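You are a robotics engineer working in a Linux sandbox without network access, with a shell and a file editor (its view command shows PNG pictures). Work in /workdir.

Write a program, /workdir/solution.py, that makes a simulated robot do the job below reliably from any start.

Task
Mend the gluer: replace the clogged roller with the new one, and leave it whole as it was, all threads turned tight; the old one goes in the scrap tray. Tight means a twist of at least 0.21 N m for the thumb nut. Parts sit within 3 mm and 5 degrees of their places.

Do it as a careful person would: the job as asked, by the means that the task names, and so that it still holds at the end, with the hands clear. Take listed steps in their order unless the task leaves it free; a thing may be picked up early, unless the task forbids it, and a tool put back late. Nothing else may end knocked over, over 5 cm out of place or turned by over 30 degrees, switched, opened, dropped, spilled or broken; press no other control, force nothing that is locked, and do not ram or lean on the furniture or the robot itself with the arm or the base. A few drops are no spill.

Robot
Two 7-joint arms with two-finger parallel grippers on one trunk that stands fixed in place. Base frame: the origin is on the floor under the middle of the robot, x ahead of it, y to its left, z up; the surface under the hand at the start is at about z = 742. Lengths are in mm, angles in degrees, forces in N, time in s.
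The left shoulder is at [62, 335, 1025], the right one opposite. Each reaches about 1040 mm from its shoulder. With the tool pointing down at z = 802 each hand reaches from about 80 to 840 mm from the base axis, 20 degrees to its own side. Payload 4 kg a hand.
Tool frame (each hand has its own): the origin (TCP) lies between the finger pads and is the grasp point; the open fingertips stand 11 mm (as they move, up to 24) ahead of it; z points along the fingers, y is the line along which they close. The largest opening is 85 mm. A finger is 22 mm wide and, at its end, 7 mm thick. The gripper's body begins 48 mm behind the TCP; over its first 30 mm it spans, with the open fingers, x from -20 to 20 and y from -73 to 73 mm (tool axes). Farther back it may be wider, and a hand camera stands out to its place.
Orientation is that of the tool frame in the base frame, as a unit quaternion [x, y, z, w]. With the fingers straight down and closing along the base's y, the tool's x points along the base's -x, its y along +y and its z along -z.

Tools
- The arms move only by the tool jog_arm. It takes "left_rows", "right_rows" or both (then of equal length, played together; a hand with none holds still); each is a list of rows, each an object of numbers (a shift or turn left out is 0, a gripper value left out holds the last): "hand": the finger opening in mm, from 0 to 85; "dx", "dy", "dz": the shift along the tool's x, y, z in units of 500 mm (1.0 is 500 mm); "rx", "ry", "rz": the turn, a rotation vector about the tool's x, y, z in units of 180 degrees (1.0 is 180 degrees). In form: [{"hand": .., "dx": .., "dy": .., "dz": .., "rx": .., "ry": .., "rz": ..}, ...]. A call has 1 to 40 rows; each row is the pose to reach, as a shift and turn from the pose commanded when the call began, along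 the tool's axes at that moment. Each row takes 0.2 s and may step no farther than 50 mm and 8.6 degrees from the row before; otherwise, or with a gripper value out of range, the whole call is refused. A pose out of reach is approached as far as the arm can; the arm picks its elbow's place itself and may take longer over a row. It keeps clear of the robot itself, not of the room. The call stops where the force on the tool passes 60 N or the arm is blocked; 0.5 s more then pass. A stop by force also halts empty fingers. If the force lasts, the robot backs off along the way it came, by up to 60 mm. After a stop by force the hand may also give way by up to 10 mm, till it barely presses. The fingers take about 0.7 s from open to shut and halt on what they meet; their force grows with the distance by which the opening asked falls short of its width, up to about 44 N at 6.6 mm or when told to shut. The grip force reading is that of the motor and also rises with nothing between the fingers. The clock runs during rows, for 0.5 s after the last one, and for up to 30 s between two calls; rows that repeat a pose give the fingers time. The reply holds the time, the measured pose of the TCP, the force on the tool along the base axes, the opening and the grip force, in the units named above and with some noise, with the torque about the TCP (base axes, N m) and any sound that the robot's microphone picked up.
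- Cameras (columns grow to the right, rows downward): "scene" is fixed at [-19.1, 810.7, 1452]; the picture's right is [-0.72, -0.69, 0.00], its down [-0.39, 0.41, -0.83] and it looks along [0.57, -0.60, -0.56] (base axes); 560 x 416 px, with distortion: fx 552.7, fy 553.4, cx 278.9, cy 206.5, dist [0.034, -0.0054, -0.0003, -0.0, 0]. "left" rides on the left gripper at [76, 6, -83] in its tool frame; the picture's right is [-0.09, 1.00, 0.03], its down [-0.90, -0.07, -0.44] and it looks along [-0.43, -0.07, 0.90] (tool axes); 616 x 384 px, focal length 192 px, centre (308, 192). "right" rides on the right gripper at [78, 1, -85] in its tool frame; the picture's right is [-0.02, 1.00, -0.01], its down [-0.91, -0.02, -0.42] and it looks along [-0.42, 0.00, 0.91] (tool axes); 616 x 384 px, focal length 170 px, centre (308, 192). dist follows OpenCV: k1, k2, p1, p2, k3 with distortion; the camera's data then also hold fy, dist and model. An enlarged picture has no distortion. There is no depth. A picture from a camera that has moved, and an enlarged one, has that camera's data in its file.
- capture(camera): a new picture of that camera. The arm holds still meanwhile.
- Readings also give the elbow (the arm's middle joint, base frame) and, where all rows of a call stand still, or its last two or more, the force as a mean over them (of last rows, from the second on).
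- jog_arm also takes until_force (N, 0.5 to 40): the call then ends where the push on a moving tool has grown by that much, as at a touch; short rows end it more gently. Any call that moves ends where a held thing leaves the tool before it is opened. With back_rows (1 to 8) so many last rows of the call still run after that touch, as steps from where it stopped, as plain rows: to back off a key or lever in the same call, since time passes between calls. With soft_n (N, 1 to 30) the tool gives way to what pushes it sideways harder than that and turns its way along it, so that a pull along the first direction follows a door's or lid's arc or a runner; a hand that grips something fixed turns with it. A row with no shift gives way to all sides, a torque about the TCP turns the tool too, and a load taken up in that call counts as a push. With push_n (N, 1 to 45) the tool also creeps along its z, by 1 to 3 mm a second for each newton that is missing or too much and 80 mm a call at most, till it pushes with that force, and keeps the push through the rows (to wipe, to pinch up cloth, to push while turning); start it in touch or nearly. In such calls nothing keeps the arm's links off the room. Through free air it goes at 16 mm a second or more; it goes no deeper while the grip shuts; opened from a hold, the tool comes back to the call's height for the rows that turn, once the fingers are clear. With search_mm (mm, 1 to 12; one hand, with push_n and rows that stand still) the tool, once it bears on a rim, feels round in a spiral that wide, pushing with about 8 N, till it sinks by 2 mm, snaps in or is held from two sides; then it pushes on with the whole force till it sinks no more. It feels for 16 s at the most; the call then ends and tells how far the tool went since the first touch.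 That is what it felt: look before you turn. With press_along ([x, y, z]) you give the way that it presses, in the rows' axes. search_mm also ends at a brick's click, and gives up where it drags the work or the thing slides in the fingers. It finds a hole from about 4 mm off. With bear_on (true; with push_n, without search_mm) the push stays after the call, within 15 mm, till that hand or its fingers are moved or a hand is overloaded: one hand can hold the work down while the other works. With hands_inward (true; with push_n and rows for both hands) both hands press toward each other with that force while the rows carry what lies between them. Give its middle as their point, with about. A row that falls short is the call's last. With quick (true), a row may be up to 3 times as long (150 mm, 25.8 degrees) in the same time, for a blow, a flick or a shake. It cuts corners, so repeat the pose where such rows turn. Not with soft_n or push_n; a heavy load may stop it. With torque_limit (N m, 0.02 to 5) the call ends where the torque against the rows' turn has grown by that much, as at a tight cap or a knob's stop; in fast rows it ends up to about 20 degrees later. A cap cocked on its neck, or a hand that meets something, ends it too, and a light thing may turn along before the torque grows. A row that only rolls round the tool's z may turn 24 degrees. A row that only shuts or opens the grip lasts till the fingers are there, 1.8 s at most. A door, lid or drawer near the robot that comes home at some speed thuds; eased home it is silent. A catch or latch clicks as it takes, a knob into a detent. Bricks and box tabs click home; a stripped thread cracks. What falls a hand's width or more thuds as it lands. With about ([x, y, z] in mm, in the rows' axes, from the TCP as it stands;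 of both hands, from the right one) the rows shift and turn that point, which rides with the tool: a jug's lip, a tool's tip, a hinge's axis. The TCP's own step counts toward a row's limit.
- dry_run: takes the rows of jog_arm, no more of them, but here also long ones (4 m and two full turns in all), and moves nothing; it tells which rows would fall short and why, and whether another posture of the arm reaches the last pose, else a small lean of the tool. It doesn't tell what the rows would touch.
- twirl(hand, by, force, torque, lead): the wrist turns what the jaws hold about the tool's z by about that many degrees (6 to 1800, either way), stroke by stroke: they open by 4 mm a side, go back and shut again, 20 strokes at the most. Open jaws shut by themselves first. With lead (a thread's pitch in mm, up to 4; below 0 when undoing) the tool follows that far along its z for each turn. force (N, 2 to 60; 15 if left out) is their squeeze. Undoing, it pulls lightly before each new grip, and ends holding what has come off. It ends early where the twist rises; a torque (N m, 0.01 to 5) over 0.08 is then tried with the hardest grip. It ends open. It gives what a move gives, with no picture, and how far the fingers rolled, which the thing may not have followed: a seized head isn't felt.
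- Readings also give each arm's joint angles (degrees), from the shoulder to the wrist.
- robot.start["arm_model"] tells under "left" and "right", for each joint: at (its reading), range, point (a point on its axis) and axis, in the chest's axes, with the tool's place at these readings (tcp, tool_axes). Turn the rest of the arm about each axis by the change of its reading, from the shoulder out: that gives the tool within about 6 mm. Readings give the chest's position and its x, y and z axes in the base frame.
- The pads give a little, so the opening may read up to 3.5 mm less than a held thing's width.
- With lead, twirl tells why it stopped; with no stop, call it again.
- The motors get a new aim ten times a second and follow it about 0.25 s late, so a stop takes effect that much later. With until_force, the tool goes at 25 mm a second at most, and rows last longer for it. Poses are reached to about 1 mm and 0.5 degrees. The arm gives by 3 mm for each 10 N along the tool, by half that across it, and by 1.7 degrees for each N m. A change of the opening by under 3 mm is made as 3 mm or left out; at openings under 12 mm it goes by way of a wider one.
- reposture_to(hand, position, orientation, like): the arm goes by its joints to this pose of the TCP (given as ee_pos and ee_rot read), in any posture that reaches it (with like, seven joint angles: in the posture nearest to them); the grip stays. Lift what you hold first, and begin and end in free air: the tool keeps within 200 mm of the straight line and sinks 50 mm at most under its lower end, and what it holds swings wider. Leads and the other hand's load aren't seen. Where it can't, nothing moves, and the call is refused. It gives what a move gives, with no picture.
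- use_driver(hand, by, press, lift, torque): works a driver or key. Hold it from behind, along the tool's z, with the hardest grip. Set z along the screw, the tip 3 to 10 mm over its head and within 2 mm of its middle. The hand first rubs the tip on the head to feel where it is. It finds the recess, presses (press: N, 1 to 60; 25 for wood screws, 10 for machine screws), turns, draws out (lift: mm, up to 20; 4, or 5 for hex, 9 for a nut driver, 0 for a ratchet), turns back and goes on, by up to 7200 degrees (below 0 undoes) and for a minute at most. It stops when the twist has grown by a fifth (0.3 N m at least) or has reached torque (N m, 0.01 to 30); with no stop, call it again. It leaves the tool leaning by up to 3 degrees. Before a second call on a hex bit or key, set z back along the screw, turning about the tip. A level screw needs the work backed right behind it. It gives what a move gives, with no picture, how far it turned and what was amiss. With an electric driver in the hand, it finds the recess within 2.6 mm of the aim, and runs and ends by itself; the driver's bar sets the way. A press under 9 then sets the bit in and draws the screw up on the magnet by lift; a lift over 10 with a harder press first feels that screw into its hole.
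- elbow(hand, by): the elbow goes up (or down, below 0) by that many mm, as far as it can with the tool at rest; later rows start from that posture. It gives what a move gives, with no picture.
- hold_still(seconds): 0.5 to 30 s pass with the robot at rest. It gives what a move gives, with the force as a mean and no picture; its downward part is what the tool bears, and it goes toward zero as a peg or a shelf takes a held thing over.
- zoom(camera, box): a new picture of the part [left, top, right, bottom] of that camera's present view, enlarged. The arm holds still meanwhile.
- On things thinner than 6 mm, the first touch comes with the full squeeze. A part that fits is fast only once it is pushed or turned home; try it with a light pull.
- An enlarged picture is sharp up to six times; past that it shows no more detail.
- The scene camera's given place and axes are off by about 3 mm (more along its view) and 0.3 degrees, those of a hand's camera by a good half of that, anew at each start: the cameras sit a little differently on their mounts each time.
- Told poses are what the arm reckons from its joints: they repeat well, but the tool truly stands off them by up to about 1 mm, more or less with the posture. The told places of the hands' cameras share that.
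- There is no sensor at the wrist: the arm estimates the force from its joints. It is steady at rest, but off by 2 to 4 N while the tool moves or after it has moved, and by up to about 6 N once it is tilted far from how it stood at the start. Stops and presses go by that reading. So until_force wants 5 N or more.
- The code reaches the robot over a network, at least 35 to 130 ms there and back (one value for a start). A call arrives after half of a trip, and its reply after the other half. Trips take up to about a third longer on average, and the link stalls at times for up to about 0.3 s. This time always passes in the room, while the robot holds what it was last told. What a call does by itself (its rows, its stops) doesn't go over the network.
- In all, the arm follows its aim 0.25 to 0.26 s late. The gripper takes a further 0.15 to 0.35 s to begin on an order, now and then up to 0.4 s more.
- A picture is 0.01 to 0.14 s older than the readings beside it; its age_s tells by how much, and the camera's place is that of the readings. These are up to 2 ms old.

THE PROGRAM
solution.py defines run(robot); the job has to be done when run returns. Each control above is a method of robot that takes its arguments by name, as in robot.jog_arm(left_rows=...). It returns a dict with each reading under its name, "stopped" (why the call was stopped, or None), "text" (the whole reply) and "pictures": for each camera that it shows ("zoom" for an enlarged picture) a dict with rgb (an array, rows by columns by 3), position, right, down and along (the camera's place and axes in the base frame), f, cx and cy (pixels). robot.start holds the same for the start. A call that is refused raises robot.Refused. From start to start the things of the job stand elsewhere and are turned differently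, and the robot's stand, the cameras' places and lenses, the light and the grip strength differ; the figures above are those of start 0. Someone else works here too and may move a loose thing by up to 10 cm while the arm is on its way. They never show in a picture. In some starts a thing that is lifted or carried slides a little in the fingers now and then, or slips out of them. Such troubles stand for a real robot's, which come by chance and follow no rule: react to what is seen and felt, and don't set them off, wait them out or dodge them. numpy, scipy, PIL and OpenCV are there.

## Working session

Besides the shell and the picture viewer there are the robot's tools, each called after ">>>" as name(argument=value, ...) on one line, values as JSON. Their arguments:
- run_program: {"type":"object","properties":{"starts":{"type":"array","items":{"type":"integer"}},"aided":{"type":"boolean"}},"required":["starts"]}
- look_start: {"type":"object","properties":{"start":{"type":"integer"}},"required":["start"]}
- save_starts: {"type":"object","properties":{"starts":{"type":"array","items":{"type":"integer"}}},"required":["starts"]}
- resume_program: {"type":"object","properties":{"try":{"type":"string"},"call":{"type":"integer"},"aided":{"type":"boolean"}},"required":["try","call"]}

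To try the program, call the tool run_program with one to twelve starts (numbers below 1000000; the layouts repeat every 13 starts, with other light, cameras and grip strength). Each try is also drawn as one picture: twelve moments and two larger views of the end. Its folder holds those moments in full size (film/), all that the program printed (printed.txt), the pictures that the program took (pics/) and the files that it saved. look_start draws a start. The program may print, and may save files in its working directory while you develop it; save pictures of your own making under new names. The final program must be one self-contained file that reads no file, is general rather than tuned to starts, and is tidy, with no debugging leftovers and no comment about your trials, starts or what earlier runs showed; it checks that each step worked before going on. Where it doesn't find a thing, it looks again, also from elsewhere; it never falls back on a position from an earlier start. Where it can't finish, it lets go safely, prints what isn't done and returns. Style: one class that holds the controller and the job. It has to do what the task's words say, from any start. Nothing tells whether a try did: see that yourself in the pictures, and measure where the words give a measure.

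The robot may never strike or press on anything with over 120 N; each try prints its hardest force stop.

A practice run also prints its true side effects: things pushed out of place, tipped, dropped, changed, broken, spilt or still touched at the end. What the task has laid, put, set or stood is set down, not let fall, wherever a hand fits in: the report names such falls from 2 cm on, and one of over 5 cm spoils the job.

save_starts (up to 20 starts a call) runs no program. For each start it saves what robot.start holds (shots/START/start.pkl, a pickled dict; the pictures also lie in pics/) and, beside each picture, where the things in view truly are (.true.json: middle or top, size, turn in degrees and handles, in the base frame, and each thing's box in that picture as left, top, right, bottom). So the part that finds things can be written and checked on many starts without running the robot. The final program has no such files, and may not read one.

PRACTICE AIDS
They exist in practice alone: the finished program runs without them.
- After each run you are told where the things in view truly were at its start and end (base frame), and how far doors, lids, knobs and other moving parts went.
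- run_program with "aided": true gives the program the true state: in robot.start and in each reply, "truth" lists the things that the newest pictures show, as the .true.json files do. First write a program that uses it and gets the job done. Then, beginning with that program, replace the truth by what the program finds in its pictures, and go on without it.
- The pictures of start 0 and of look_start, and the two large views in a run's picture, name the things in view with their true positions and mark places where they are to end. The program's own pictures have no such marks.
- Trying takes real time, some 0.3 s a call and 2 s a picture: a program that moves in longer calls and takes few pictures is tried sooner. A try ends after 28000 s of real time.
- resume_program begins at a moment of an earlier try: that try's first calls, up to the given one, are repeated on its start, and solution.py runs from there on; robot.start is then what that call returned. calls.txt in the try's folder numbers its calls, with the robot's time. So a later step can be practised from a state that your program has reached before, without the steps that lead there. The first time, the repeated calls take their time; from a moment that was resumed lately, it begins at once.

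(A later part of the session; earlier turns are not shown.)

```bash
cd /workdir && cat src/60_arm.py src/70_look.py
```

```text
# -------------------------------------------------------------------------------------------------------- the job

BENCH_LEVEL = 742.0
HOVER = 50.0
SWEEP = 119.0
TIGHT = 0.21
TWIST_LIMIT = 1.5 * TIGHT
SEEN, SURE = 0.45, 0.52
MAP_PITCH = 5.0
STACK = ["left spacer", "right spacer", "pressure roller", "bridge", "left nut", "right nut"]


class GluerMender:
    """The controller and the job.

    One arm works at a time. A step that goes wrong raises RuntimeError, a search that finds nothing LookupError.
    """

    def __init__(self, robot):
        self.robot = robot
        self.state = dict(robot.start)
        self.arms = [self.describe_arm("left", 1), self.describe_arm("right", -1)]
        self.held = None
        self.gluer = Record(shape=None, pose=shift(550, 0, BENCH_LEVEL), scale=1.05, lost=True)
        self.tray = Record(shape=tray_shape(), pose=None, lost=True)
        self.parts = {}
        self.overviews, self.map, self.surveyed = [], None, False
        self.mishaps, self.random = 0, np.random.default_rng(0)

    # ------------------------------------------------------------------------------------------------ the arms

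    def describe_arm(self, side, sign):
        model, picture, tool = self.state["arm_model"][side], self.state["pictures"][side], self.told_pose(side)
        shoulder, elbow, wrist = np.array(model["point"], float)[[1, 3, 5]]
        return Record(side=side, sign=sign, tool=tool, camera=inverse(tool) @ camera_of(picture), mount=np.eye(4),
                      lens=moved(make_view(picture), inverse(tool)), calibrated=False, at_rest=False, steady=True,
                      shoulder=self.state["chest position"] + shoulder @ np.array(self.state["chest axes"]),
                      upper=length(elbow - shoulder), fore=length(wrist - elbow), hand=length(model["tcp"] - wrist))

    def call(self, control, **arguments):
        try:
            self.state.update(getattr(self.robot, control)(**arguments))
        except self.robot.Refused as refusal:
            raise RuntimeError(f"{control} was refused: {refusal}") from refusal
        return self.state["stopped"]

    def reading(self, name):
        return np.array(self.state[f"{self.arm.side}_{name}"], float)

    def told_pose(self, side):
        rotation = Rotation.from_quat(self.state[f"{side}_ee_rot"])
        return shift(*self.state[f"{side}_ee_pos"]) @ turn(*rotation.as_rotvec(degrees=True))

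    def tool(self):
        return self.arm.tool

    @staticmethod
    def span(arm, tool):
        """From the shoulder to the wrist."""
        return tool[:3, 3] - arm.hand * tool[:3, 2] - arm.shoulder

    def roll(self, arm, tool):
        return wrap(heading(tool[:3, 0]) - heading(self.span(arm, tool)))

    def strain(self, arm, tool):
        """How awkward a tool pose is for an arm; infinite where it is beyond the arm."""
        span, lean = self.span(arm, tool), arc(-tool[2, 2])
        reach = length(span)
        spare = arm.upper + arm.fore - reach
        if spare < 8 or reach < 290 or lean > 62:
            return np.inf
        dip = arc((arm.fore ** 2 + reach ** 2 - arm.upper ** 2) / (2 * arm.fore * reach))
        bend = arc(apply(turn(*dip * unit(np.cross(span, DOWN[:3, 2]))), span / reach) @ tool[:3, 2])
        roll = abs(self.roll(arm, tool))
        if bend > 112 or roll + lean / 2 > 160:
            return np.inf
        return lean + 0.5 * max(0, 45 - spare) + 0.03 * roll + 0.4 * max(0, roll - 115)

    def within_reach(self, tool):
        """The pose, moved as far toward the shoulder as the arm needs, or away from it to keep the elbow forward."""
        arm, span = self.arm, self.span(self.arm, tool)
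        near = 0.2 * arm.upper + np.sqrt(max(0, arm.fore ** 2 - (0.98 * arm.upper - span[2]) ** 2))
        far = np.sqrt((arm.upper + arm.fore - 7) ** 2 - span[2] ** 2)
        return shift(*unit(span[:2]) * np.clip(length(span[:2]), near, far) - span[:2]) @ tool

    def jog(self, steps, opening=None, **options):
        """Plays rows of shift and rotation vector in the tool's axes. Returns why it stopped, if it did."""
        rows = [dict(zip(("dx", "dy", "dz", "rx", "ry", "rz"), (step / np.repeat([500, 180], 3)).tolist()),
                     **({} if opening is None else {"hand": float(opening)})) for step in steps]
        stopped = self.call("jog_arm", **{f"{self.arm.side}_rows": rows}, **options)
        self.arm.tool, self.arm.at_rest, self.arm.steady = self.told_pose(self.arm.side), False, not np.any(steps)
        if self.held:
            part = self.held
            part.pose = self.tool() @ part.in_hand
            if self.reading("grip_width") < 0.75 * part.grip.width - 2:
                self.held, part.lost = None, True
                raise RuntimeError(f"the {part.name} slipped out of the fingers")
        return stopped

    def follow(self, path, **options):
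        """Moves the tool along poses, of which the first is the present one."""
        for first in range(0, len(path) - 1, 20):
            steps = [inverse(path[first]) @ pose for pose in path[first + 1:first + 21]]
            stopped = self.jog([np.r_[step[:3, 3], rotation_of(step)] for step in steps], **options)
            if stopped:
                return stopped
        return None

    def glide(self, goal, stride=45.0, **options):
        """Moves the tool in a straight line, rolling it the way round that the wrist allows."""
        start, wrist = self.tool(), -self.arm.sign * self.reading("joint angles")[6]
        ends = []
        for pose, roll in ((start, wrist + wrap(self.roll(self.arm, start) - wrist)),
                           (goal, self.roll(self.arm, goal))):
            lean, yaw = lean_and_yaw(pose)
            unwound = heading(self.span(self.arm, pose)) + roll
            ends.append(np.r_[pose[:3, 3], unwound + wrap(yaw - unwound), lean])
        way = ends[1] - ends[0]
        count = 1 + int(max(length(way[:3]) / stride, (abs(way[3]) + length(way[4:])) / 8.4))
        return self.follow([tool_pose(at[:3], at[3], at[4:]) for at in np.linspace(*ends, count + 1)], **options)

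    def is_at(self, goal, within):
        miss = inverse(goal) @ self.tool()
        return max(length(miss[:3, 3]), length(rotation_of(miss))) < within

    def move(self, goal, **options):
        """Moves the tool through free air, to within a few mm."""
        for _ in range(3):
            if self.is_at(goal, 4):
                return
            stopped = self.glide(goal, **options)
            if stopped:
                raise RuntimeError(f"the {self.arm.side} arm was {stopped}")
        if not self.is_at(goal, 8):
            raise RuntimeError(f"the {self.arm.side} arm falls short")

    def settle(self, goal, within=0.35):
        """Brings the tool right onto a nearby pose. The arm passes over tiny steps, so each try takes a run-up."""
        self.pause()
        for _ in range(3):
            if not self.is_at(goal, within):
                self.follow([self.tool(), raised(goal, 2.5) @ turn(z=1.5), *[goal] * 4])

    def pause(self):
        """Waits for the arm to stand quite still."""
        if not self.arm.steady:
            self.jog([np.zeros(6)])

    def set_opening(self, opening):
        self.jog([np.zeros(6)], opening)

    def unwind(self):
        """If the arm has bent over backward or wound itself up, takes it back to its plain posture, high in the air."""
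        arm, joints = self.arm, self.reading("joint angles")
        if joints[1] < -5 or np.abs(joints[[0, 2, 4]]).max() > 160:
            high = self.within_reach(raised(self.tool(), (self.gluer.pose - self.tool())[2, 3] + 370))
            self.glide(high)
            plain = [-arm.sign * heading(self.span(arm, high)), 30, 0, 70, 0, 80, -arm.sign * self.roll(arm, high)]
            with suppress(RuntimeError):
                self.call("reposture_to", hand=arm.side, position=high[:3, 3].tolist(), like=plain,
                          orientation=Rotation.from_matrix(high[:3, :3]).as_quat().tolist())
            self.jog([np.zeros(6)])

    def travel(self, goal, **options):
        """Goes up, across and down, with the fingers and their load just clear of what lies on the way."""
        self.unwind()
        start, level = self.tool(), self.gluer.pose[2, 3] + (160 if self.gluer.lost else 50)
        way = np.linspace(start[:2, 3], goal[:2, 3], 20)
        load = apply(self.held.in_hand, self.held.shape.corners) if self.held else np.zeros((1, 3))
        for shape, pose in self.bodies(self.held):
            corners = apply(pose, shape.corners)
            near = np.linalg.norm(corners[:, None, :2] - way, axis=2).min(1) < 150
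            level = corners[near, 2].max(initial=level)
        hang = max(25, *(-(load @ pose[2, :3]).min() for pose in (start, goal)))
        for pose in (start, goal):
            self.move(self.within_reach(raised(pose, max(0, level + 18 + hang - pose[2, 3]))), **options)
        self.move(goal, **options)

    def rest(self, arm):
        """Takes an arm out to its side, clear of the work and of the other arm."""
        if not arm.at_rest:
            self.arm = arm
            self.travel(tool_pose(arm.shoulder + (380, arm.sign * 290, 70), arm.sign * 60))
            arm.at_rest = True

    def use(self, arm):
        for other in self.arms:
            if other is not arm:
                self.rest(other)
        self.arm = arm
        if not (arm.calibrated or self.gluer.lost):
            self.calibrate_camera()

    def use_nearest(self, point):
        self.use(min(self.arms, key=lambda arm: length(point[:2] - arm.shoulder[:2])))

    # -------------------------------------------------------------------------------------------------- seeing

    def bodies(self, without=None):
        """Shape and pose of everything whose place is known."""
        return [(thing.shape, thing.pose) for thing in (self.gluer, self.tray, *self.parts.values())
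                if thing is not without and not thing.lost]

    def look(self, points=None, margin=0.0):
        """A view from the working hand: all it sees, or these points and a margin round them, enlarged."""
        side, lens = self.arm.side, self.arm.lens
        self.pause()
        if points is None:
            self.call("capture", camera=side)
        else:
            pixels, depth = project(lens, apply(inverse(self.tool()), points))
            border = (margin * lens.f / depth)[:, None]
            low, high = np.clip([(pixels - border).min(0), (pixels + border).max(0)], 0, lens.size)
            half = lens.size * max(1 / 6, ((high - low) / lens.size).max()) / 2
            middle = np.clip((low + high) / 2, half, lens.size - half)
            self.call("zoom", camera=side, box=np.r_[middle - half, middle + half].round().astype(int).tolist())
        picture = self.state["pictures"][side if points is None else "zoom"]
        self.arm.tool = camera_of(picture) @ inverse(self.arm.camera)
        if self.held:
            self.held.pose = self.tool() @ self.held.in_hand
        return remounted(make_view(picture, self.tool(), self.reading("grip_width")), self.arm.mount)

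    def chart(self, view):
        """Reads a wide view's colours; the map of bare bench takes over what lies under its camera."""
        grid = self.map.grid
        read_colours(view, grid, self.bodies())
        pixels, _ = project(view, grid)
        steep = np.linalg.norm(grid[..., :2] - view.eye[:2], axis=2) < view.eye[2] - grid[..., 2]
        seen, wood = sample(view.unknown, pixels) == 1, sample(view.wood, pixels) > 0.5
        self.map.bare = (self.map.bare | wood) & ~ndimage.binary_opening(seen & steep & ~wood, np.ones((3, 3)))

    def circle_gluer(self):
        """Takes the working hand round the gluer and yields an enlarged view of it from each side."""
        pose, scale = self.gluer.pose, self.gluer.scale
        corners = apply(pose, scale * np.vstack([solid.corners for solid in frame_solids()]))
        middle = apply(pose, (0, 25, 0))
        first = 1 if self.roll(self.arm, self.tool()) > 0 else -1
        for roll, aside, height in ((100, 90, 250), (100, -90, 205), (-80, 90, 250), (-80, -90, 205)):
            yaw = heading(middle - self.arm.shoulder) + first * roll
            station = tool_pose(middle + (0, 0, height), yaw) @ shift(30, aside)
            self.travel(self.within_reach(station), opening=85)
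            yield self.look(corners, 12)

    def find_gluer(self):
        """Finds the gluer's pose and size, and with them its parts."""
        fitted = [(part.shape, part.seat) for name, part in make_parts(1.0).items() if name != "new roller"]
        solids = frame_solids() + [solid for shape, seat in fitted for solid in placed(shape.solids, seat)]
        whole, usual, middle = make_shape(solids, 4.0), make_shape(solids, 4.0, 1.05), self.gluer.pose[:3, 3]
        pictures, bench = self.robot.start["pictures"], grid_around(middle, 260, 6.0)
        self.overviews = [make_view(pictures[arm.side], arm.tool, 85) for arm in self.arms]
        for sideways in (0, 300, -300, 0):
            views = [read_colours(view, bench) for view in (make_view(pictures["scene"]), *self.overviews)]
            guess = search(usual, [turn()], views, middle, 600, 8.0, 1)[0]
            self.gluer.pose, close_ups = guess, []
            self.use_nearest(apply(guess, (-120, 0, 0)))
            for view in self.circle_gluer():
                close_ups.append(view)
                self.overviews.append(self.look())
            pose, scale, _, support = max((calibrate(whole, [], guess, size, self.overviews[-4:], 16) for size in
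                                           (0.96, 1.05, 1.14)), key=lambda result: result[3])
            pose, scale, mount, support = calibrate(make_shape(frame_solids(), 2.5), fitted, pose, scale, close_ups, 5,
                                                    self.arm.mount)
            if support > SURE:
                break
            self.overviews += [self.look() for _ in self.fly_over(middle + (0, sideways, 0))]
        else:
            raise LookupError("the gluer is not to be seen")
        error = self.feel_height(apply(pose, (0, 0, BRIDGE_TOP * scale)), heading(pose[:3, 0]))
        pose, self.arm.mount, self.arm.calibrated = raised(pose, error), raised(mount, -error), True
        self.gluer = Record(shape=make_shape(frame_solids(), 2.0, scale), pose=pose, scale=scale, lost=False)
        self.parts = make_parts(scale)
        for name in ["clogged roller", *STACK]:
            part = self.parts[name]
            part.pose, part.lost, part.seated, part.done = pose @ part.seat, False, True, name in STACK

    def survey(self):
        """Maps the bare bench round the gluer, and finds the new roller and the scrap tray."""
        pose, roller = self.gluer.pose, self.parts["new roller"]
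        edge = bench_edge(self.overviews, pose, self.bodies())
        frame = pose @ shift(-560, edge) @ stretch(MAP_PITCH, MAP_PITCH, 1)
        cells = np.indices((int(1120 / MAP_PITCH), int((150 - edge) / MAP_PITCH), 1))[..., 0].transpose(1, 2, 0)
        self.map = Record(frame=frame, grid=apply(frame, cells), bare=np.zeros(cells.shape[:2], bool))
        for view in self.overviews:
            self.chart(view)
        self.tray.pose, _ = red_oblong(self.overviews, pose[:3, 3], 600)
        self.find_tray()
        roller.pose = search(roller.shape, [turn()], self.overviews, apply(pose, (0, -250, 0)), 500, 6.0, 1,
                             self.bodies())[0]
        self.find(roller)
        self.surveyed = True

    def feel_height(self, point, yaw):
        """Touches a flat top with the shut fingers. Returns how much higher it is than the camera made it."""
        touch = min((tool_pose(point + (0, 0, fingertip(0)), yaw + flip) for flip in (0, 180)),
                    key=lambda tool: abs(self.roll(self.arm, tool)))
        self.travel(raised(touch, 25), opening=0)
        error = self.touch_down(touch, 12)
        self.move(raised(touch, 25))
        if abs(error) > 12:
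            raise RuntimeError("the gluer is not to be felt where it was seen")
        return error

    def calibrate_camera(self):
        """Finds how the working hand's camera sits, by the gluer."""
        back = inverse(self.gluer.pose)
        others = [(shape, back @ pose) for shape, pose in self.bodies(self.gluer)]
        _, _, mount, support = calibrate(self.gluer.shape, others, self.gluer.pose, 1.0, list(self.circle_gluer()), 6,
                                         self.arm.mount, known=True)
        if support < SEEN:
            raise RuntimeError(f"the {self.arm.side} camera does not make out the gluer")
        self.arm.mount, self.arm.calibrated = mount, True

    def fit_part(self, part, guess, views, reach, flat):
        turning = np.degrees(reach / np.abs(part.shape.corners).max()) / 2
        spread = [reach / 2, reach / 2, *((0.5, 0.3, 0.5) if flat else (reach / 2, turning, turning)), turning]
        return fit(part.shape, guess, views, spread, reach, self.bodies(part))

    def sight(self, part, reach=4.0):
        """Takes a close look where a part should be. Notes its pose and returns True if it is there."""
        view = self.look(apply(part.pose, part.shape.corners), reach + 5)
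        pose, support = self.fit_part(part, part.pose, [view], reach, part.flat)
        if support > SEEN:
            part.pose = pose
        return support > SEEN

    def fly_over(self, point, roll=0.0):
        """Takes a hand's camera to two stations high over a point, and yields at each."""
        if length(point[:2] - self.arm.shoulder[:2]) > 740:
            self.use_nearest(point)
        above = tool_pose((*point[:2], self.gluer.pose[2, 3] + 325), heading(point - self.arm.shoulder) + roll)
        stations = [self.within_reach(above @ shift(-30, aside)) for aside in (80, -80)]
        for station in sorted(stations, key=lambda pose: length((pose - self.tool())[:3, 3])):
            self.travel(station, opening=85)
            yield

    def look_down_on(self, point, radius, roll):
        return [read_colours(self.look([point], radius), self.map.grid, self.bodies())
                for _ in self.fly_over(point, roll)]

    def foot(self, pose):
        return np.r_[pose[:2, 3], self.gluer.pose[2, 3]]

    def places_to_look(self, thing):
        """Yields points and rolls of the hand: a lost thing's last place from several sides, then the whole bench."""
        thing.lost = True
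        for roll in (0, 70, -70):
            yield self.foot(thing.pose), roll
        around = apply(self.gluer.pose, list(product((-440, -150, 150, 440), (-70, 190), [0])))
        for point in sorted(around, key=lambda point: length(point - thing.pose[:3, 3])):
            yield point, 0

    def find_tray(self):
        for centre, roll in self.places_to_look(self.tray):
            self.tray.pose, size = red_oblong(self.look_down_on(centre, 260, roll), centre, 260)
            if 205 < size[0] < 275 and 100 < size[1] < 155 and length(self.tray.pose[:3, 3] - centre) < 60:
                self.tray.shape, self.tray.lost = tray_shape(size), False
                return
        raise LookupError("the scrap tray is not to be seen")

    def sightings(self, part, point, radius, roll):
        """Looks for a part round a point. Returns the poses that it may have there, the likeliest first."""
        extent, known, seat = np.abs(part.shape.corners).max(), self.bodies(), self.seat_of(part)
        views = self.look_down_on(point, radius + extent, roll)
        pitch, centre = max(extent / 18, radius / 80), self.foot(shift(*point))
        guesses = search(part.shape, part.tilts, views, centre, radius, pitch, 10, known)
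        found = []
        for guess, flat in product([seat, raised(seat, part.thread), *guesses], (True, False)):
            pose, support = self.fit_part(part, guess, views, 2 + 2 * pitch, flat)
            another = any(length((pose - place)[:3, 3]) < 6 for _, place in known)
            if not another and not (flat and abs(pose[2, 3] - guess[2, 3]) > 1.5):
                merit = support + 0.05 * flat + 0.2 * colour_match(part.shape, pose, views[0], known)
                found.append(Record(pose=pose, support=support, flat=flat, merit=merit))
        return sorted(found, key=lambda sighting: -sighting.merit)

    def find(self, part):
        """Searches for a part from above, and makes sure of the likeliest places by a closer look."""
        seat = self.seat_of(part)
        for centre, roll in self.places_to_look(part):
            points = [rough.pose[:3, 3] for rough in self.sightings(part, centre, 180, roll) if rough.support > 0.35]
            for point in points[:1] + [other for other in points if length(other - points[0]) > 25][:1]:
                close = self.sightings(part, point, 25, roll)
                if close and close[0].support > SURE:
                    part.pose, part.flat, part.lost = close[0].pose, close[0].flat, False
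                    height = np.clip((part.pose - seat)[2, 3], 0, part.entry - 5)
                    part.seated = apart(part.shape, part.pose, raised(seat, height)) < 4
                    return
        raise LookupError(f"the {part.name} is not to be seen")

    def check_hold(self):
        """Measures how the held part lies in the fingers and how far it has slid; infinite if it can't be made out.

        Returns the view, which also shows what is below the part.
        """
        part, lens = self.held, moved(self.arm.lens, self.tool())
        lens.screens = [(Record(solids=hand_solids(part.grip.width)), self.tool())]
        view = self.look(np.vstack([outline(part.shape, part.pose, lens)[0], part.pose[:3, 3]]), 22)
        tool = self.tool()
        pose, support = fit(part.shape, part.pose, [view], [0.6, 0.4, 0.3, 0.3, 0.4, 0.5], 2, frame=tool)
        slides = [shift(x, 0, z) for x, z in product((0, -5, 5), (0, 5, 10, 15))]
        swings = [turn_about((0, 0, 15), (0, angle, 0)) @ slide for angle, slide in product((-24, -12, 12, 24), slides)]
        for moves in (slides, swings):
            slid, better = max((fit(part.shape, tool @ move @ part.in_hand, [view], [2, 0.4, 2, 0.3, 3, 0.5], 4,
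                                    frame=tool @ move) for move in moves), key=lambda result: result[1])
            if better > support + 0.04:
                pose, support = slid, better
            if support > SURE:
                break
        part.slide = np.inf
        if support > SEEN:
            part.pose, part.in_hand = pose, inverse(tool) @ pose
            part.slide = length((part.in_hand - inverse(part.grip.pose))[:3, 3])
        return view
```

```bash
cd /workdir && cat src/80_plan.py src/90_job.py
```

```text
    # ------------------------------------------------------------------------------------------------ planning

    def clash(self, arm, tool, part, width):
        """The price of the open hand's coming near known things, or into room that no view has shown empty."""
        points = apply(tool, hand_points(width + 14, tuple(arm.lens.eye)))
        price = 0.0
        for shape, pose in self.bodies(part):
            local = apply(inverse(pose), points)
            local = local[((local > shape.corners.min(0) - 4) & (local < shape.corners.max(0) + 4)).all(1)]
            if len(local):
                price += 10 * inside(shape.solids, local, 4).any() + 40 * np.sqrt(inside(shape.solids, local).sum())
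        local = apply(inverse(self.gluer.pose), points)
        unknown = (local[:, 2] > 60) & (np.abs(local[:, :2]).max(1) > 160)
        for view in self.overviews:
            unknown &= sample(view.wood, project(view, points[None])[0])[0] < 0.5
        return price + 30 * unknown.mean() + 100 * max(0, -local[:, 2].min())

    def cheapest(self, part, options):
        """Of rows of price, arm, grip and poses of the part: the one that costs least with strain and clashes.

        After mishaps the prices are blurred, so that other ways get their turn.
        """
        priced = []
        for price, arm, grip, poses in options:
            for tool in (pose @ grip.pose for pose in reversed(poses) if price < np.inf):
                price += max(self.strain(arm, tool), self.strain(arm, raised(tool, HOVER)))
            priced.append(Record(price=price + 15 * self.mishaps * self.random.random(), arm=arm, grip=grip, poses=poses))
        least, best = np.inf, None
        for option in sorted(priced, key=lambda option: option.price)[:300]:
            if option.price >= least:
                break
            price = option.price + sum(self.clash(option.arm, pose @ option.grip.pose, part, option.grip.width)
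                                       for pose in option.poses)
            if price < least:
                least, best = price, option
        return best

    @staticmethod
    def best_rest(arm, part, grip):
        """The rank and pose of the best way to lie in which a part that is held so can be set down."""
        points = apply(grip.pose, hand_points(grip.width + 14, tuple(arm.lens.eye)))
        poses = [min((rest @ twin for twin in part.twins), key=lambda pose: pose[2] @ grip.pose[:, 2])
                 for rest in part.rests]
        return next(((rank, pose) for rank, pose in enumerate(poses)
                     if pose[2] @ grip.pose[:, 2] < -0.5 and apply(pose, points)[:, 2].min() > -2), (9, poses[0]))

    def choose_grip(self, part, goal):
        """The arm and grip to take a part by: one that fits the goal, or else one to set it down the right way up."""
        options, ends = [], self.variants(part, goal)
        for arm, model in product(self.arms, part.grips):
            price = model.price + 15 * (arm is not self.arm) + 25 * (not arm.calibrated)
            detour = 300 + 300 * self.best_rest(arm, part, model)[0]
            for twin in part.twins if model.price < MAKESHIFT or not part.seated else []:
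                grip = Record(pose=twin @ model.pose, width=model.width, price=model.price)
                if self.strain(arm, part.pose @ grip.pose) < np.inf:
                    options.append((price + detour, arm, grip, [part.pose]))
                    options += [(price + extra, arm, grip, [part.pose, end]) for end, extra in ends
                                if grip.price < MAKESHIFT and end[2] @ grip.pose[:, 2] < -0.8]
        choice = self.cheapest(part, options)
        if choice is None:
            raise RuntimeError(f"the {part.name} is out of reach")
        return choice.arm, choice.grip

    @staticmethod
    def variants(part, goal):
        """The poses that are as good as the goal; turning a part end for end has a small price."""
        return [] if goal is None else [(goal @ twin, 5 * (twin[0, 0] < 0)) for twin in part.twins]

    def present_grip(self):
        return Record(pose=inverse(self.held.in_hand), width=self.held.grip.width)

    def reachable(self, goals):
        """Of pairs of pose and price for the held part, the best that its arm can bring it to; or None."""
        grip = self.present_grip()
        choice = self.cheapest(self.held, [(price, self.arm, grip, [pose]) for pose, price in goals])
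        return choice and choice.poses[0]

    def clearance(self, lying):
        """Over the map: how far the held part, lying so, and the fingers would be from all that isn't bare bench."""
        part, grip, free, to_cells = self.held, self.present_grip(), self.map.bare * np.uint8(1), inverse(self.map.frame)
        for shape, pose in self.bodies(part):
            fill_hull(free, apply(to_cells @ pose, shape.corners)[:, 1::-1], 0)
        room = ndimage.distance_transform_edt(np.pad(free, 1))[1:-1, 1:-1] * MAP_PITCH
        fingers = apply(grip.pose, list(product((-12, 12), (-grip.width / 2 - 18, grip.width / 2 + 18), (0, 20))))
        footprint = np.zeros((61, 61), np.uint8)
        fill_hull(footprint, (np.vstack([part.shape.corners, fingers]) @ (to_cells @ lying)[1::-1, :3].T) + 30, 1)
        return cv2.erode(room, footprint)

    def free_spots(self, near):
        """Poses on the near side of the bench for the held part, priced by want of room and distance from a point."""
        grid, grip = self.map.grid, self.present_grip()
        _, lying = self.best_rest(self.arm, self.held, grip)
        reach = np.linalg.norm(grid[..., :2] - self.arm.shoulder[:2], axis=2)
        remoteness = 0.1 * np.linalg.norm(grid[..., :2] - near[:2], axis=2) + np.maximum(0, abs(reach - 480) - 190)
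        remoteness += 0.3 * np.maximum(0, 90 - MAP_PITCH * np.arange(grid.shape[1]))
        remoteness[apply(inverse(self.gluer.pose), grid)[..., 1] > 30] = np.inf
        spots = []
        for yaw in heading(self.gluer.pose[:3, 0]) - heading((lying @ grip.pose)[:3, 0]) + np.arange(0, 360, 45):
            clearance = self.clearance(turn(z=yaw) @ lying)
            price = np.where(clearance > 12, remoteness + np.maximum(0, 32 - clearance), np.inf)
            best = np.argwhere((price == ndimage.minimum_filter(price, 5)) & (price < np.inf))
            best = np.vstack([best, 8 * np.argwhere(price[::8, ::8] < np.inf)])
            spots += [(shift(*grid[i, j]) @ turn(z=yaw) @ lying, price[i, j]) for i, j in best]
        return spots

    def is_free(self, spot):
        cell = apply(inverse(self.map.frame), spot[:3, 3])[:2].round().astype(int)
        return self.clearance(spot)[tuple(cell)] > 0

    # ------------------------------------------------------------------------------------------------ handling

    def take(self, part, goal):
        """Picks a part up, out of its seat or off the bench, in a way that suits its goal."""
        for _ in range(3):
            if part.lost:
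                self.find(part)
            arm, part.grip = self.choose_grip(part, goal)
            self.use(arm)
            self.travel(backed(part.pose @ part.grip.pose, HOVER), opening=part.grip.width + 30)
            if self.sight(part) or part.seated:
                break
            part.lost = True
        else:
            raise RuntimeError(f"the {part.name} is not where it was seen")
        grasp = part.pose @ part.grip.pose
        self.move(backed(grasp, HOVER))
        self.set_opening(part.grip.width + 14)
        self.settle(backed(grasp, HOVER - 10), 0.5)
        self.move(grasp, stride=5, until_force=9)
        self.clamp(part)
        part.done = False
        if part.thread and part.seated:
            self.unscrew(part)
        lift, part.seated = part.entry + 6 if part.seated else 20, False
        self.move(raised(self.tool(), lift), stride=5, until_force=30)

    def clamp(self, part):
        self.set_opening(0)
        if abs(self.reading("grip_width") - part.grip.width) > 4:
            part.lost = True
            self.set_opening(part.grip.width + 14)
            raise RuntimeError(f"the fingers did not close on the {part.name}")
        self.held, part.in_hand = part, inverse(part.grip.pose)

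    def release(self, rise=0.0):
        part, self.held = self.held, None
        self.set_opening(part.grip.width + 14)
        if rise:
            self.move(backed(self.tool(), rise), stride=25)

    def carrying(self, pose, height=0.0):
        """The tool pose that has the held part so high over a pose."""
        return raised(pose @ inverse(self.held.in_hand), height)

    def touch_down(self, end, doubt=3.0):
        """Lowers the tool toward a pose till it is borne, twice at the same height. Returns how far above it that is."""
        if self.tool()[2, 3] > end[2, 3] + doubt + 3:
            self.glide(raised(end, doubt), stride=4, until_force=7)
        for _ in range(4):
            before = self.tool()[2, 3]
            if not self.glide(raised(end, -doubt - 6), stride=1.2, until_force=6):
                return -np.inf
            if before - self.tool()[2, 3] < 0.6:
                break
        return self.tool()[2, 3] - end[2, 3]

    def lower(self, goal):
        return self.touch_down(self.carrying(goal))

    def set_down(self, spot):
        """Lowers the held part onto a level place and lets go, unless it isn't borne at the right height."""
        part = self.held
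        above = self.lower(spot)
        if 4 < above < 25:
            self.check_hold()
            above = (part.pose - spot)[2, 3] if part.slide < np.inf else 0
        if abs(above) > 4:
            return False
        part.pose, part.flat = raised(part.pose, (spot - part.pose)[2, 3]), True
        self.release(HOVER)
        return True

    def park(self, near):
        """Sets the held part down on bare bench, not far from a point."""
        part = self.held
        for _ in range(6):
            spot = self.reachable(self.free_spots(near))
            if spot is None:
                break
            self.travel(self.carrying(spot, HOVER + 15))
            self.check_hold()
            self.chart(self.look())
            if self.is_free(spot):
                self.move(self.carrying(spot, 25), stride=15)
                if self.set_down(spot):
                    return
                self.map.bare &= np.linalg.norm(self.map.grid[..., :2] - spot[:2, 3], axis=2) > 60
        raise RuntimeError(f"there is no room for the {part.name}")

    def seat_of(self, part):
        return self.gluer.pose @ part.seat

    def scrap_place(self, part):
        return raised(self.tray.pose @ part.rests[0], TRAY_FLOOR)

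    def scrap(self, goal):
        """Lays the held roller in the scrap tray."""
        part = self.held
        self.travel(self.carrying(goal, HOVER + 10))
        self.check_hold()
        self.move(self.carrying(goal, HOVER))
        if not self.set_down(goal):
            self.tray.lost = True
            raise RuntimeError(f"the {part.name} does not reach the tray's floor")
        part.lost = not self.sight(part, 10)
        self.find_tray()
        if part.lost:
            self.find(part)
        if not self.in_tray(part):
            raise RuntimeError(f"the {part.name} does not lie in the tray")

    def in_tray(self, part):
        corners = np.abs(apply(inverse(self.tray.pose) @ part.pose, part.shape.corners))
        return (corners < [*self.tray.shape.corners.max(0)[:2], 2 * ROLLER_RADIUS * self.gluer.scale + 10]).all()

    def insert(self, goal):
        """Lowers the held part into its seat, lined up by sight and, where it catches, by feel."""
        part = self.held
        seat = inverse(self.gluer.pose) @ goal
        self.travel(self.carrying(goal, part.entry + 22))
        for offset in [(0, 0), (0, 0), *0.9 * circle(1, 2), *1.8 * circle(1, 2), *1.2 * circle(1, 6)[[1, 2, 4, 5]]]:
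            view = self.check_hold()
            if part.slide > 7:
                raise RuntimeError(f"the {part.name} has slid in the fingers")
            goal = self.gluer_in(view, goal) @ seat
            aim = shift(*self.tool()[:2, :2] @ offset) @ goal
            self.move(self.carrying(aim, part.entry + 10), until_force=15)
            self.settle(self.carrying(aim, part.entry + 2))
            if abs(self.lower(raised(aim, part.thread))) < 2.5:
                break
            self.move(self.carrying(goal, part.entry + 12), stride=5, until_force=30)
        else:
            raise RuntimeError(f"the {part.name} does not go into its seat")
        part.seated = part.flat = True
        if part.thread:
            self.screw_down(part, goal)
        self.release(HOVER)
        part.pose = goal
        self.confirm_seat(part, seat)

    def gluer_in(self, view, place):
        """The gluer's pose as this view has it near a place, which cancels what the arm and camera are off by."""
        pose, support = fit(self.gluer.shape, self.gluer.pose, [view], [1, 1, 0.5, 0.1, 0.1, 0.2], 3,
                            self.bodies(self.gluer), level_frame(place))
        return pose if support > SEEN else self.gluer.pose

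    def confirm_seat(self, part, seat):
        if not self.sight(part):
            raise RuntimeError(f"the {part.name} is not to be seen in its seat")
        miss = inverse(self.gluer.pose @ seat) @ part.pose
        if length(miss[:3, 3]) > 2.5:
            raise RuntimeError(f"the {part.name} sits {length(miss[:3, 3]):.1f} mm off its place")

    # ------------------------------------------------------------------------------------------------- threads

    def twist(self, angle, lead=0.0, stride=23.9, **options):
        """Rolls the tool clockwise, as seen from above, and advances it by the lead for each turn."""
        shares = np.linspace(0, angle, 2 + int(abs(angle) / stride))[1:]
        return self.jog([np.array([0, 0, lead * share / 360, 0, 0, share]) for share in shares], **options)

    def regrip(self, nut, place, roll):
        """Lets go of a nut that sits on its stud, and grips it anew with the wrist at that roll."""
        self.release()
        self.twist(self.roll(self.arm, self.tool()) - roll)
        nut.grip = nut.grips[0]
        centred = shift(*place[:3, 3]) @ turn(z=heading(self.tool()[:3, 0])) @ nut.grip.pose
        if not self.is_at(centred, 1.3):
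            self.settle(centred, 0.8)
        self.clamp(nut)

    def comes_off(self):
        """Pulls lightly at the held nut; one that is on its thread does not give at all."""
        before = self.tool()[2, 3]
        self.jog([np.array([0, 0, -4, 0, 0, 0])] * 2)
        if self.tool()[2, 3] - before > 0.7:
            return True
        self.jog([np.array([0, 0, 4, 0, 0, 0])])
        return False

    def unscrew(self, nut):
        scale, place = self.gluer.scale, nut.pose
        end = self.seat_of(nut)[2, 3] + nut.thread
        for _ in range(16):
            angle = SWEEP - self.roll(self.arm, self.tool())
            self.twist(-angle, PITCH * scale)
            place = raised(place, min(PITCH * scale * angle / 360, end - place[2, 3]))
            if place[2, 3] > end - 3 and self.comes_off():
                return
            self.regrip(nut, place, -SWEEP)
        raise RuntimeError(f"the {nut.name} does not come off")

    def screw_down(self, nut, seat):
        """Starts the held nut on its thread, runs it down and tightens it."""
        pitch, start = PITCH * self.gluer.scale, self.tool()
        angles = np.arange(0, self.roll(self.arm, start) + SWEEP, 8.0)
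        self.follow([start] + [raised(turn_about(seat[:3, 3], (0, 0, -angle)) @ start, -1.5 - pitch * angle / 360)
                               for angle in angles])
        height = nut.thread - pitch * angles.max(initial=0) / 360
        for stroke in range(20):
            self.regrip(nut, raised(seat, max(height, 0)), SWEEP)
            if stroke == 1 and self.comes_off():
                nut.seated = False
                raise RuntimeError(f"the {nut.name} has not caught its thread")
            stopped = self.twist(2 * SWEEP, pitch, torque_limit=TWIST_LIMIT)
            height -= pitch * (SWEEP - self.roll(self.arm, self.tool())) / 360
            if stopped or height < 0:
                self.regrip(nut, raised(seat, max(height, 0)), 60)
                if self.tighten():
                    return
        raise RuntimeError(f"the {nut.name} does not get tight")

    def tighten(self):
        """Turns the held nut on in short goes. It is tight once three more of them end on the twist than run out."""
        count = 0
        while 0 <= count < 3 and self.roll(self.arm, self.tool()) > -SWEEP:
            count += 1 if self.twist(24, stride=4, torque_limit=TWIST_LIMIT) else -1
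        return count == 3

    # ------------------------------------------------------------------------------------------------- the job

    def bring(self, part, place=None, put=None):
        """Takes a part and puts it at the pose that place gives for it, or else aside. Starts over after a mishap."""
        aside, self.mishaps = apply(self.gluer.pose, (170, -120, 0)), 0
        for _ in range(10):
            try:
                self.free_hand()
                if self.tray.lost:
                    self.find_tray()
                goal = place(part) if place else None
                self.take(part, goal)
                end = self.reachable(self.variants(part, goal)) if part.grip.price < MAKESHIFT else None
                if end is not None:
                    put(end)
                    part.done = True
                    return
                self.park(aside if goal is None else goal[:3, 3])
                if goal is None:
                    return
            except RuntimeError as mishap:
                print(f"Once more: {mishap}.")
                self.mishaps += 1
        raise RuntimeError(f"the {part.name} could not be brought to its place")

    def free_hand(self):
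        """After a mishap: sets down what the hand still holds."""
        if self.held and self.held.seated:
            self.release(HOVER)
        elif self.held:
            self.park(self.held.pose[:3, 3])

    def strip(self):
        """Takes the gluer apart, scraps the clogged roller and fetches what has fallen on the way."""
        for name in reversed(["new roller", *STACK]):
            if self.parts[name].seated:
                self.bring(self.parts[name])
        if not self.parts["clogged roller"].done:
            self.bring(self.parts["clogged roller"], self.scrap_place, self.scrap)
        for part in (self.parts[name] for name in STACK):
            if part.lost or np.abs((inverse(self.gluer.pose) @ part.pose)[:2, 3]).max() < 80 * self.gluer.scale:
                self.bring(part)

    def rebuild(self):
        for name in ["new roller", *STACK]:
            self.bring(self.parts[name], self.seat_of, self.insert)

    def withdraw(self):
        """Sets down what is still held, right below the hand if need be, and takes both hands clear."""
        with suppress(RuntimeError):
            self.free_hand()
        with suppress(RuntimeError):
            if self.held:
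                self.glide(raised(self.tool(), (self.gluer.pose - self.tool())[2, 3]), stride=5, until_force=6)
                self.release(HOVER)
        for arm in sorted(self.arms, key=lambda arm: arm is not self.arm):
            with suppress(RuntimeError):
                self.rest(arm)

    def mend(self):
        """Does the job. If a part can't be found or fitted, the gluer is opened again, as it may have fallen in."""
        for _ in range(3):
            try:
                if self.gluer.lost:
                    self.find_gluer()
                if not self.surveyed:
                    self.survey()
                self.strip()
                self.rebuild()
                print("The gluer is mended.")
                break
            except (RuntimeError, LookupError) as failure:
                print(f"Set back: {failure}.")
        else:
            undone = [name for name, part in self.parts.items() if not part.done] or ["clogged roller", "new roller"]
            print(f"Not finished. Still to be put in place: the {', the '.join(undone)}.")
        self.withdraw()


def run(robot):
    GluerMender(robot).mend()
```

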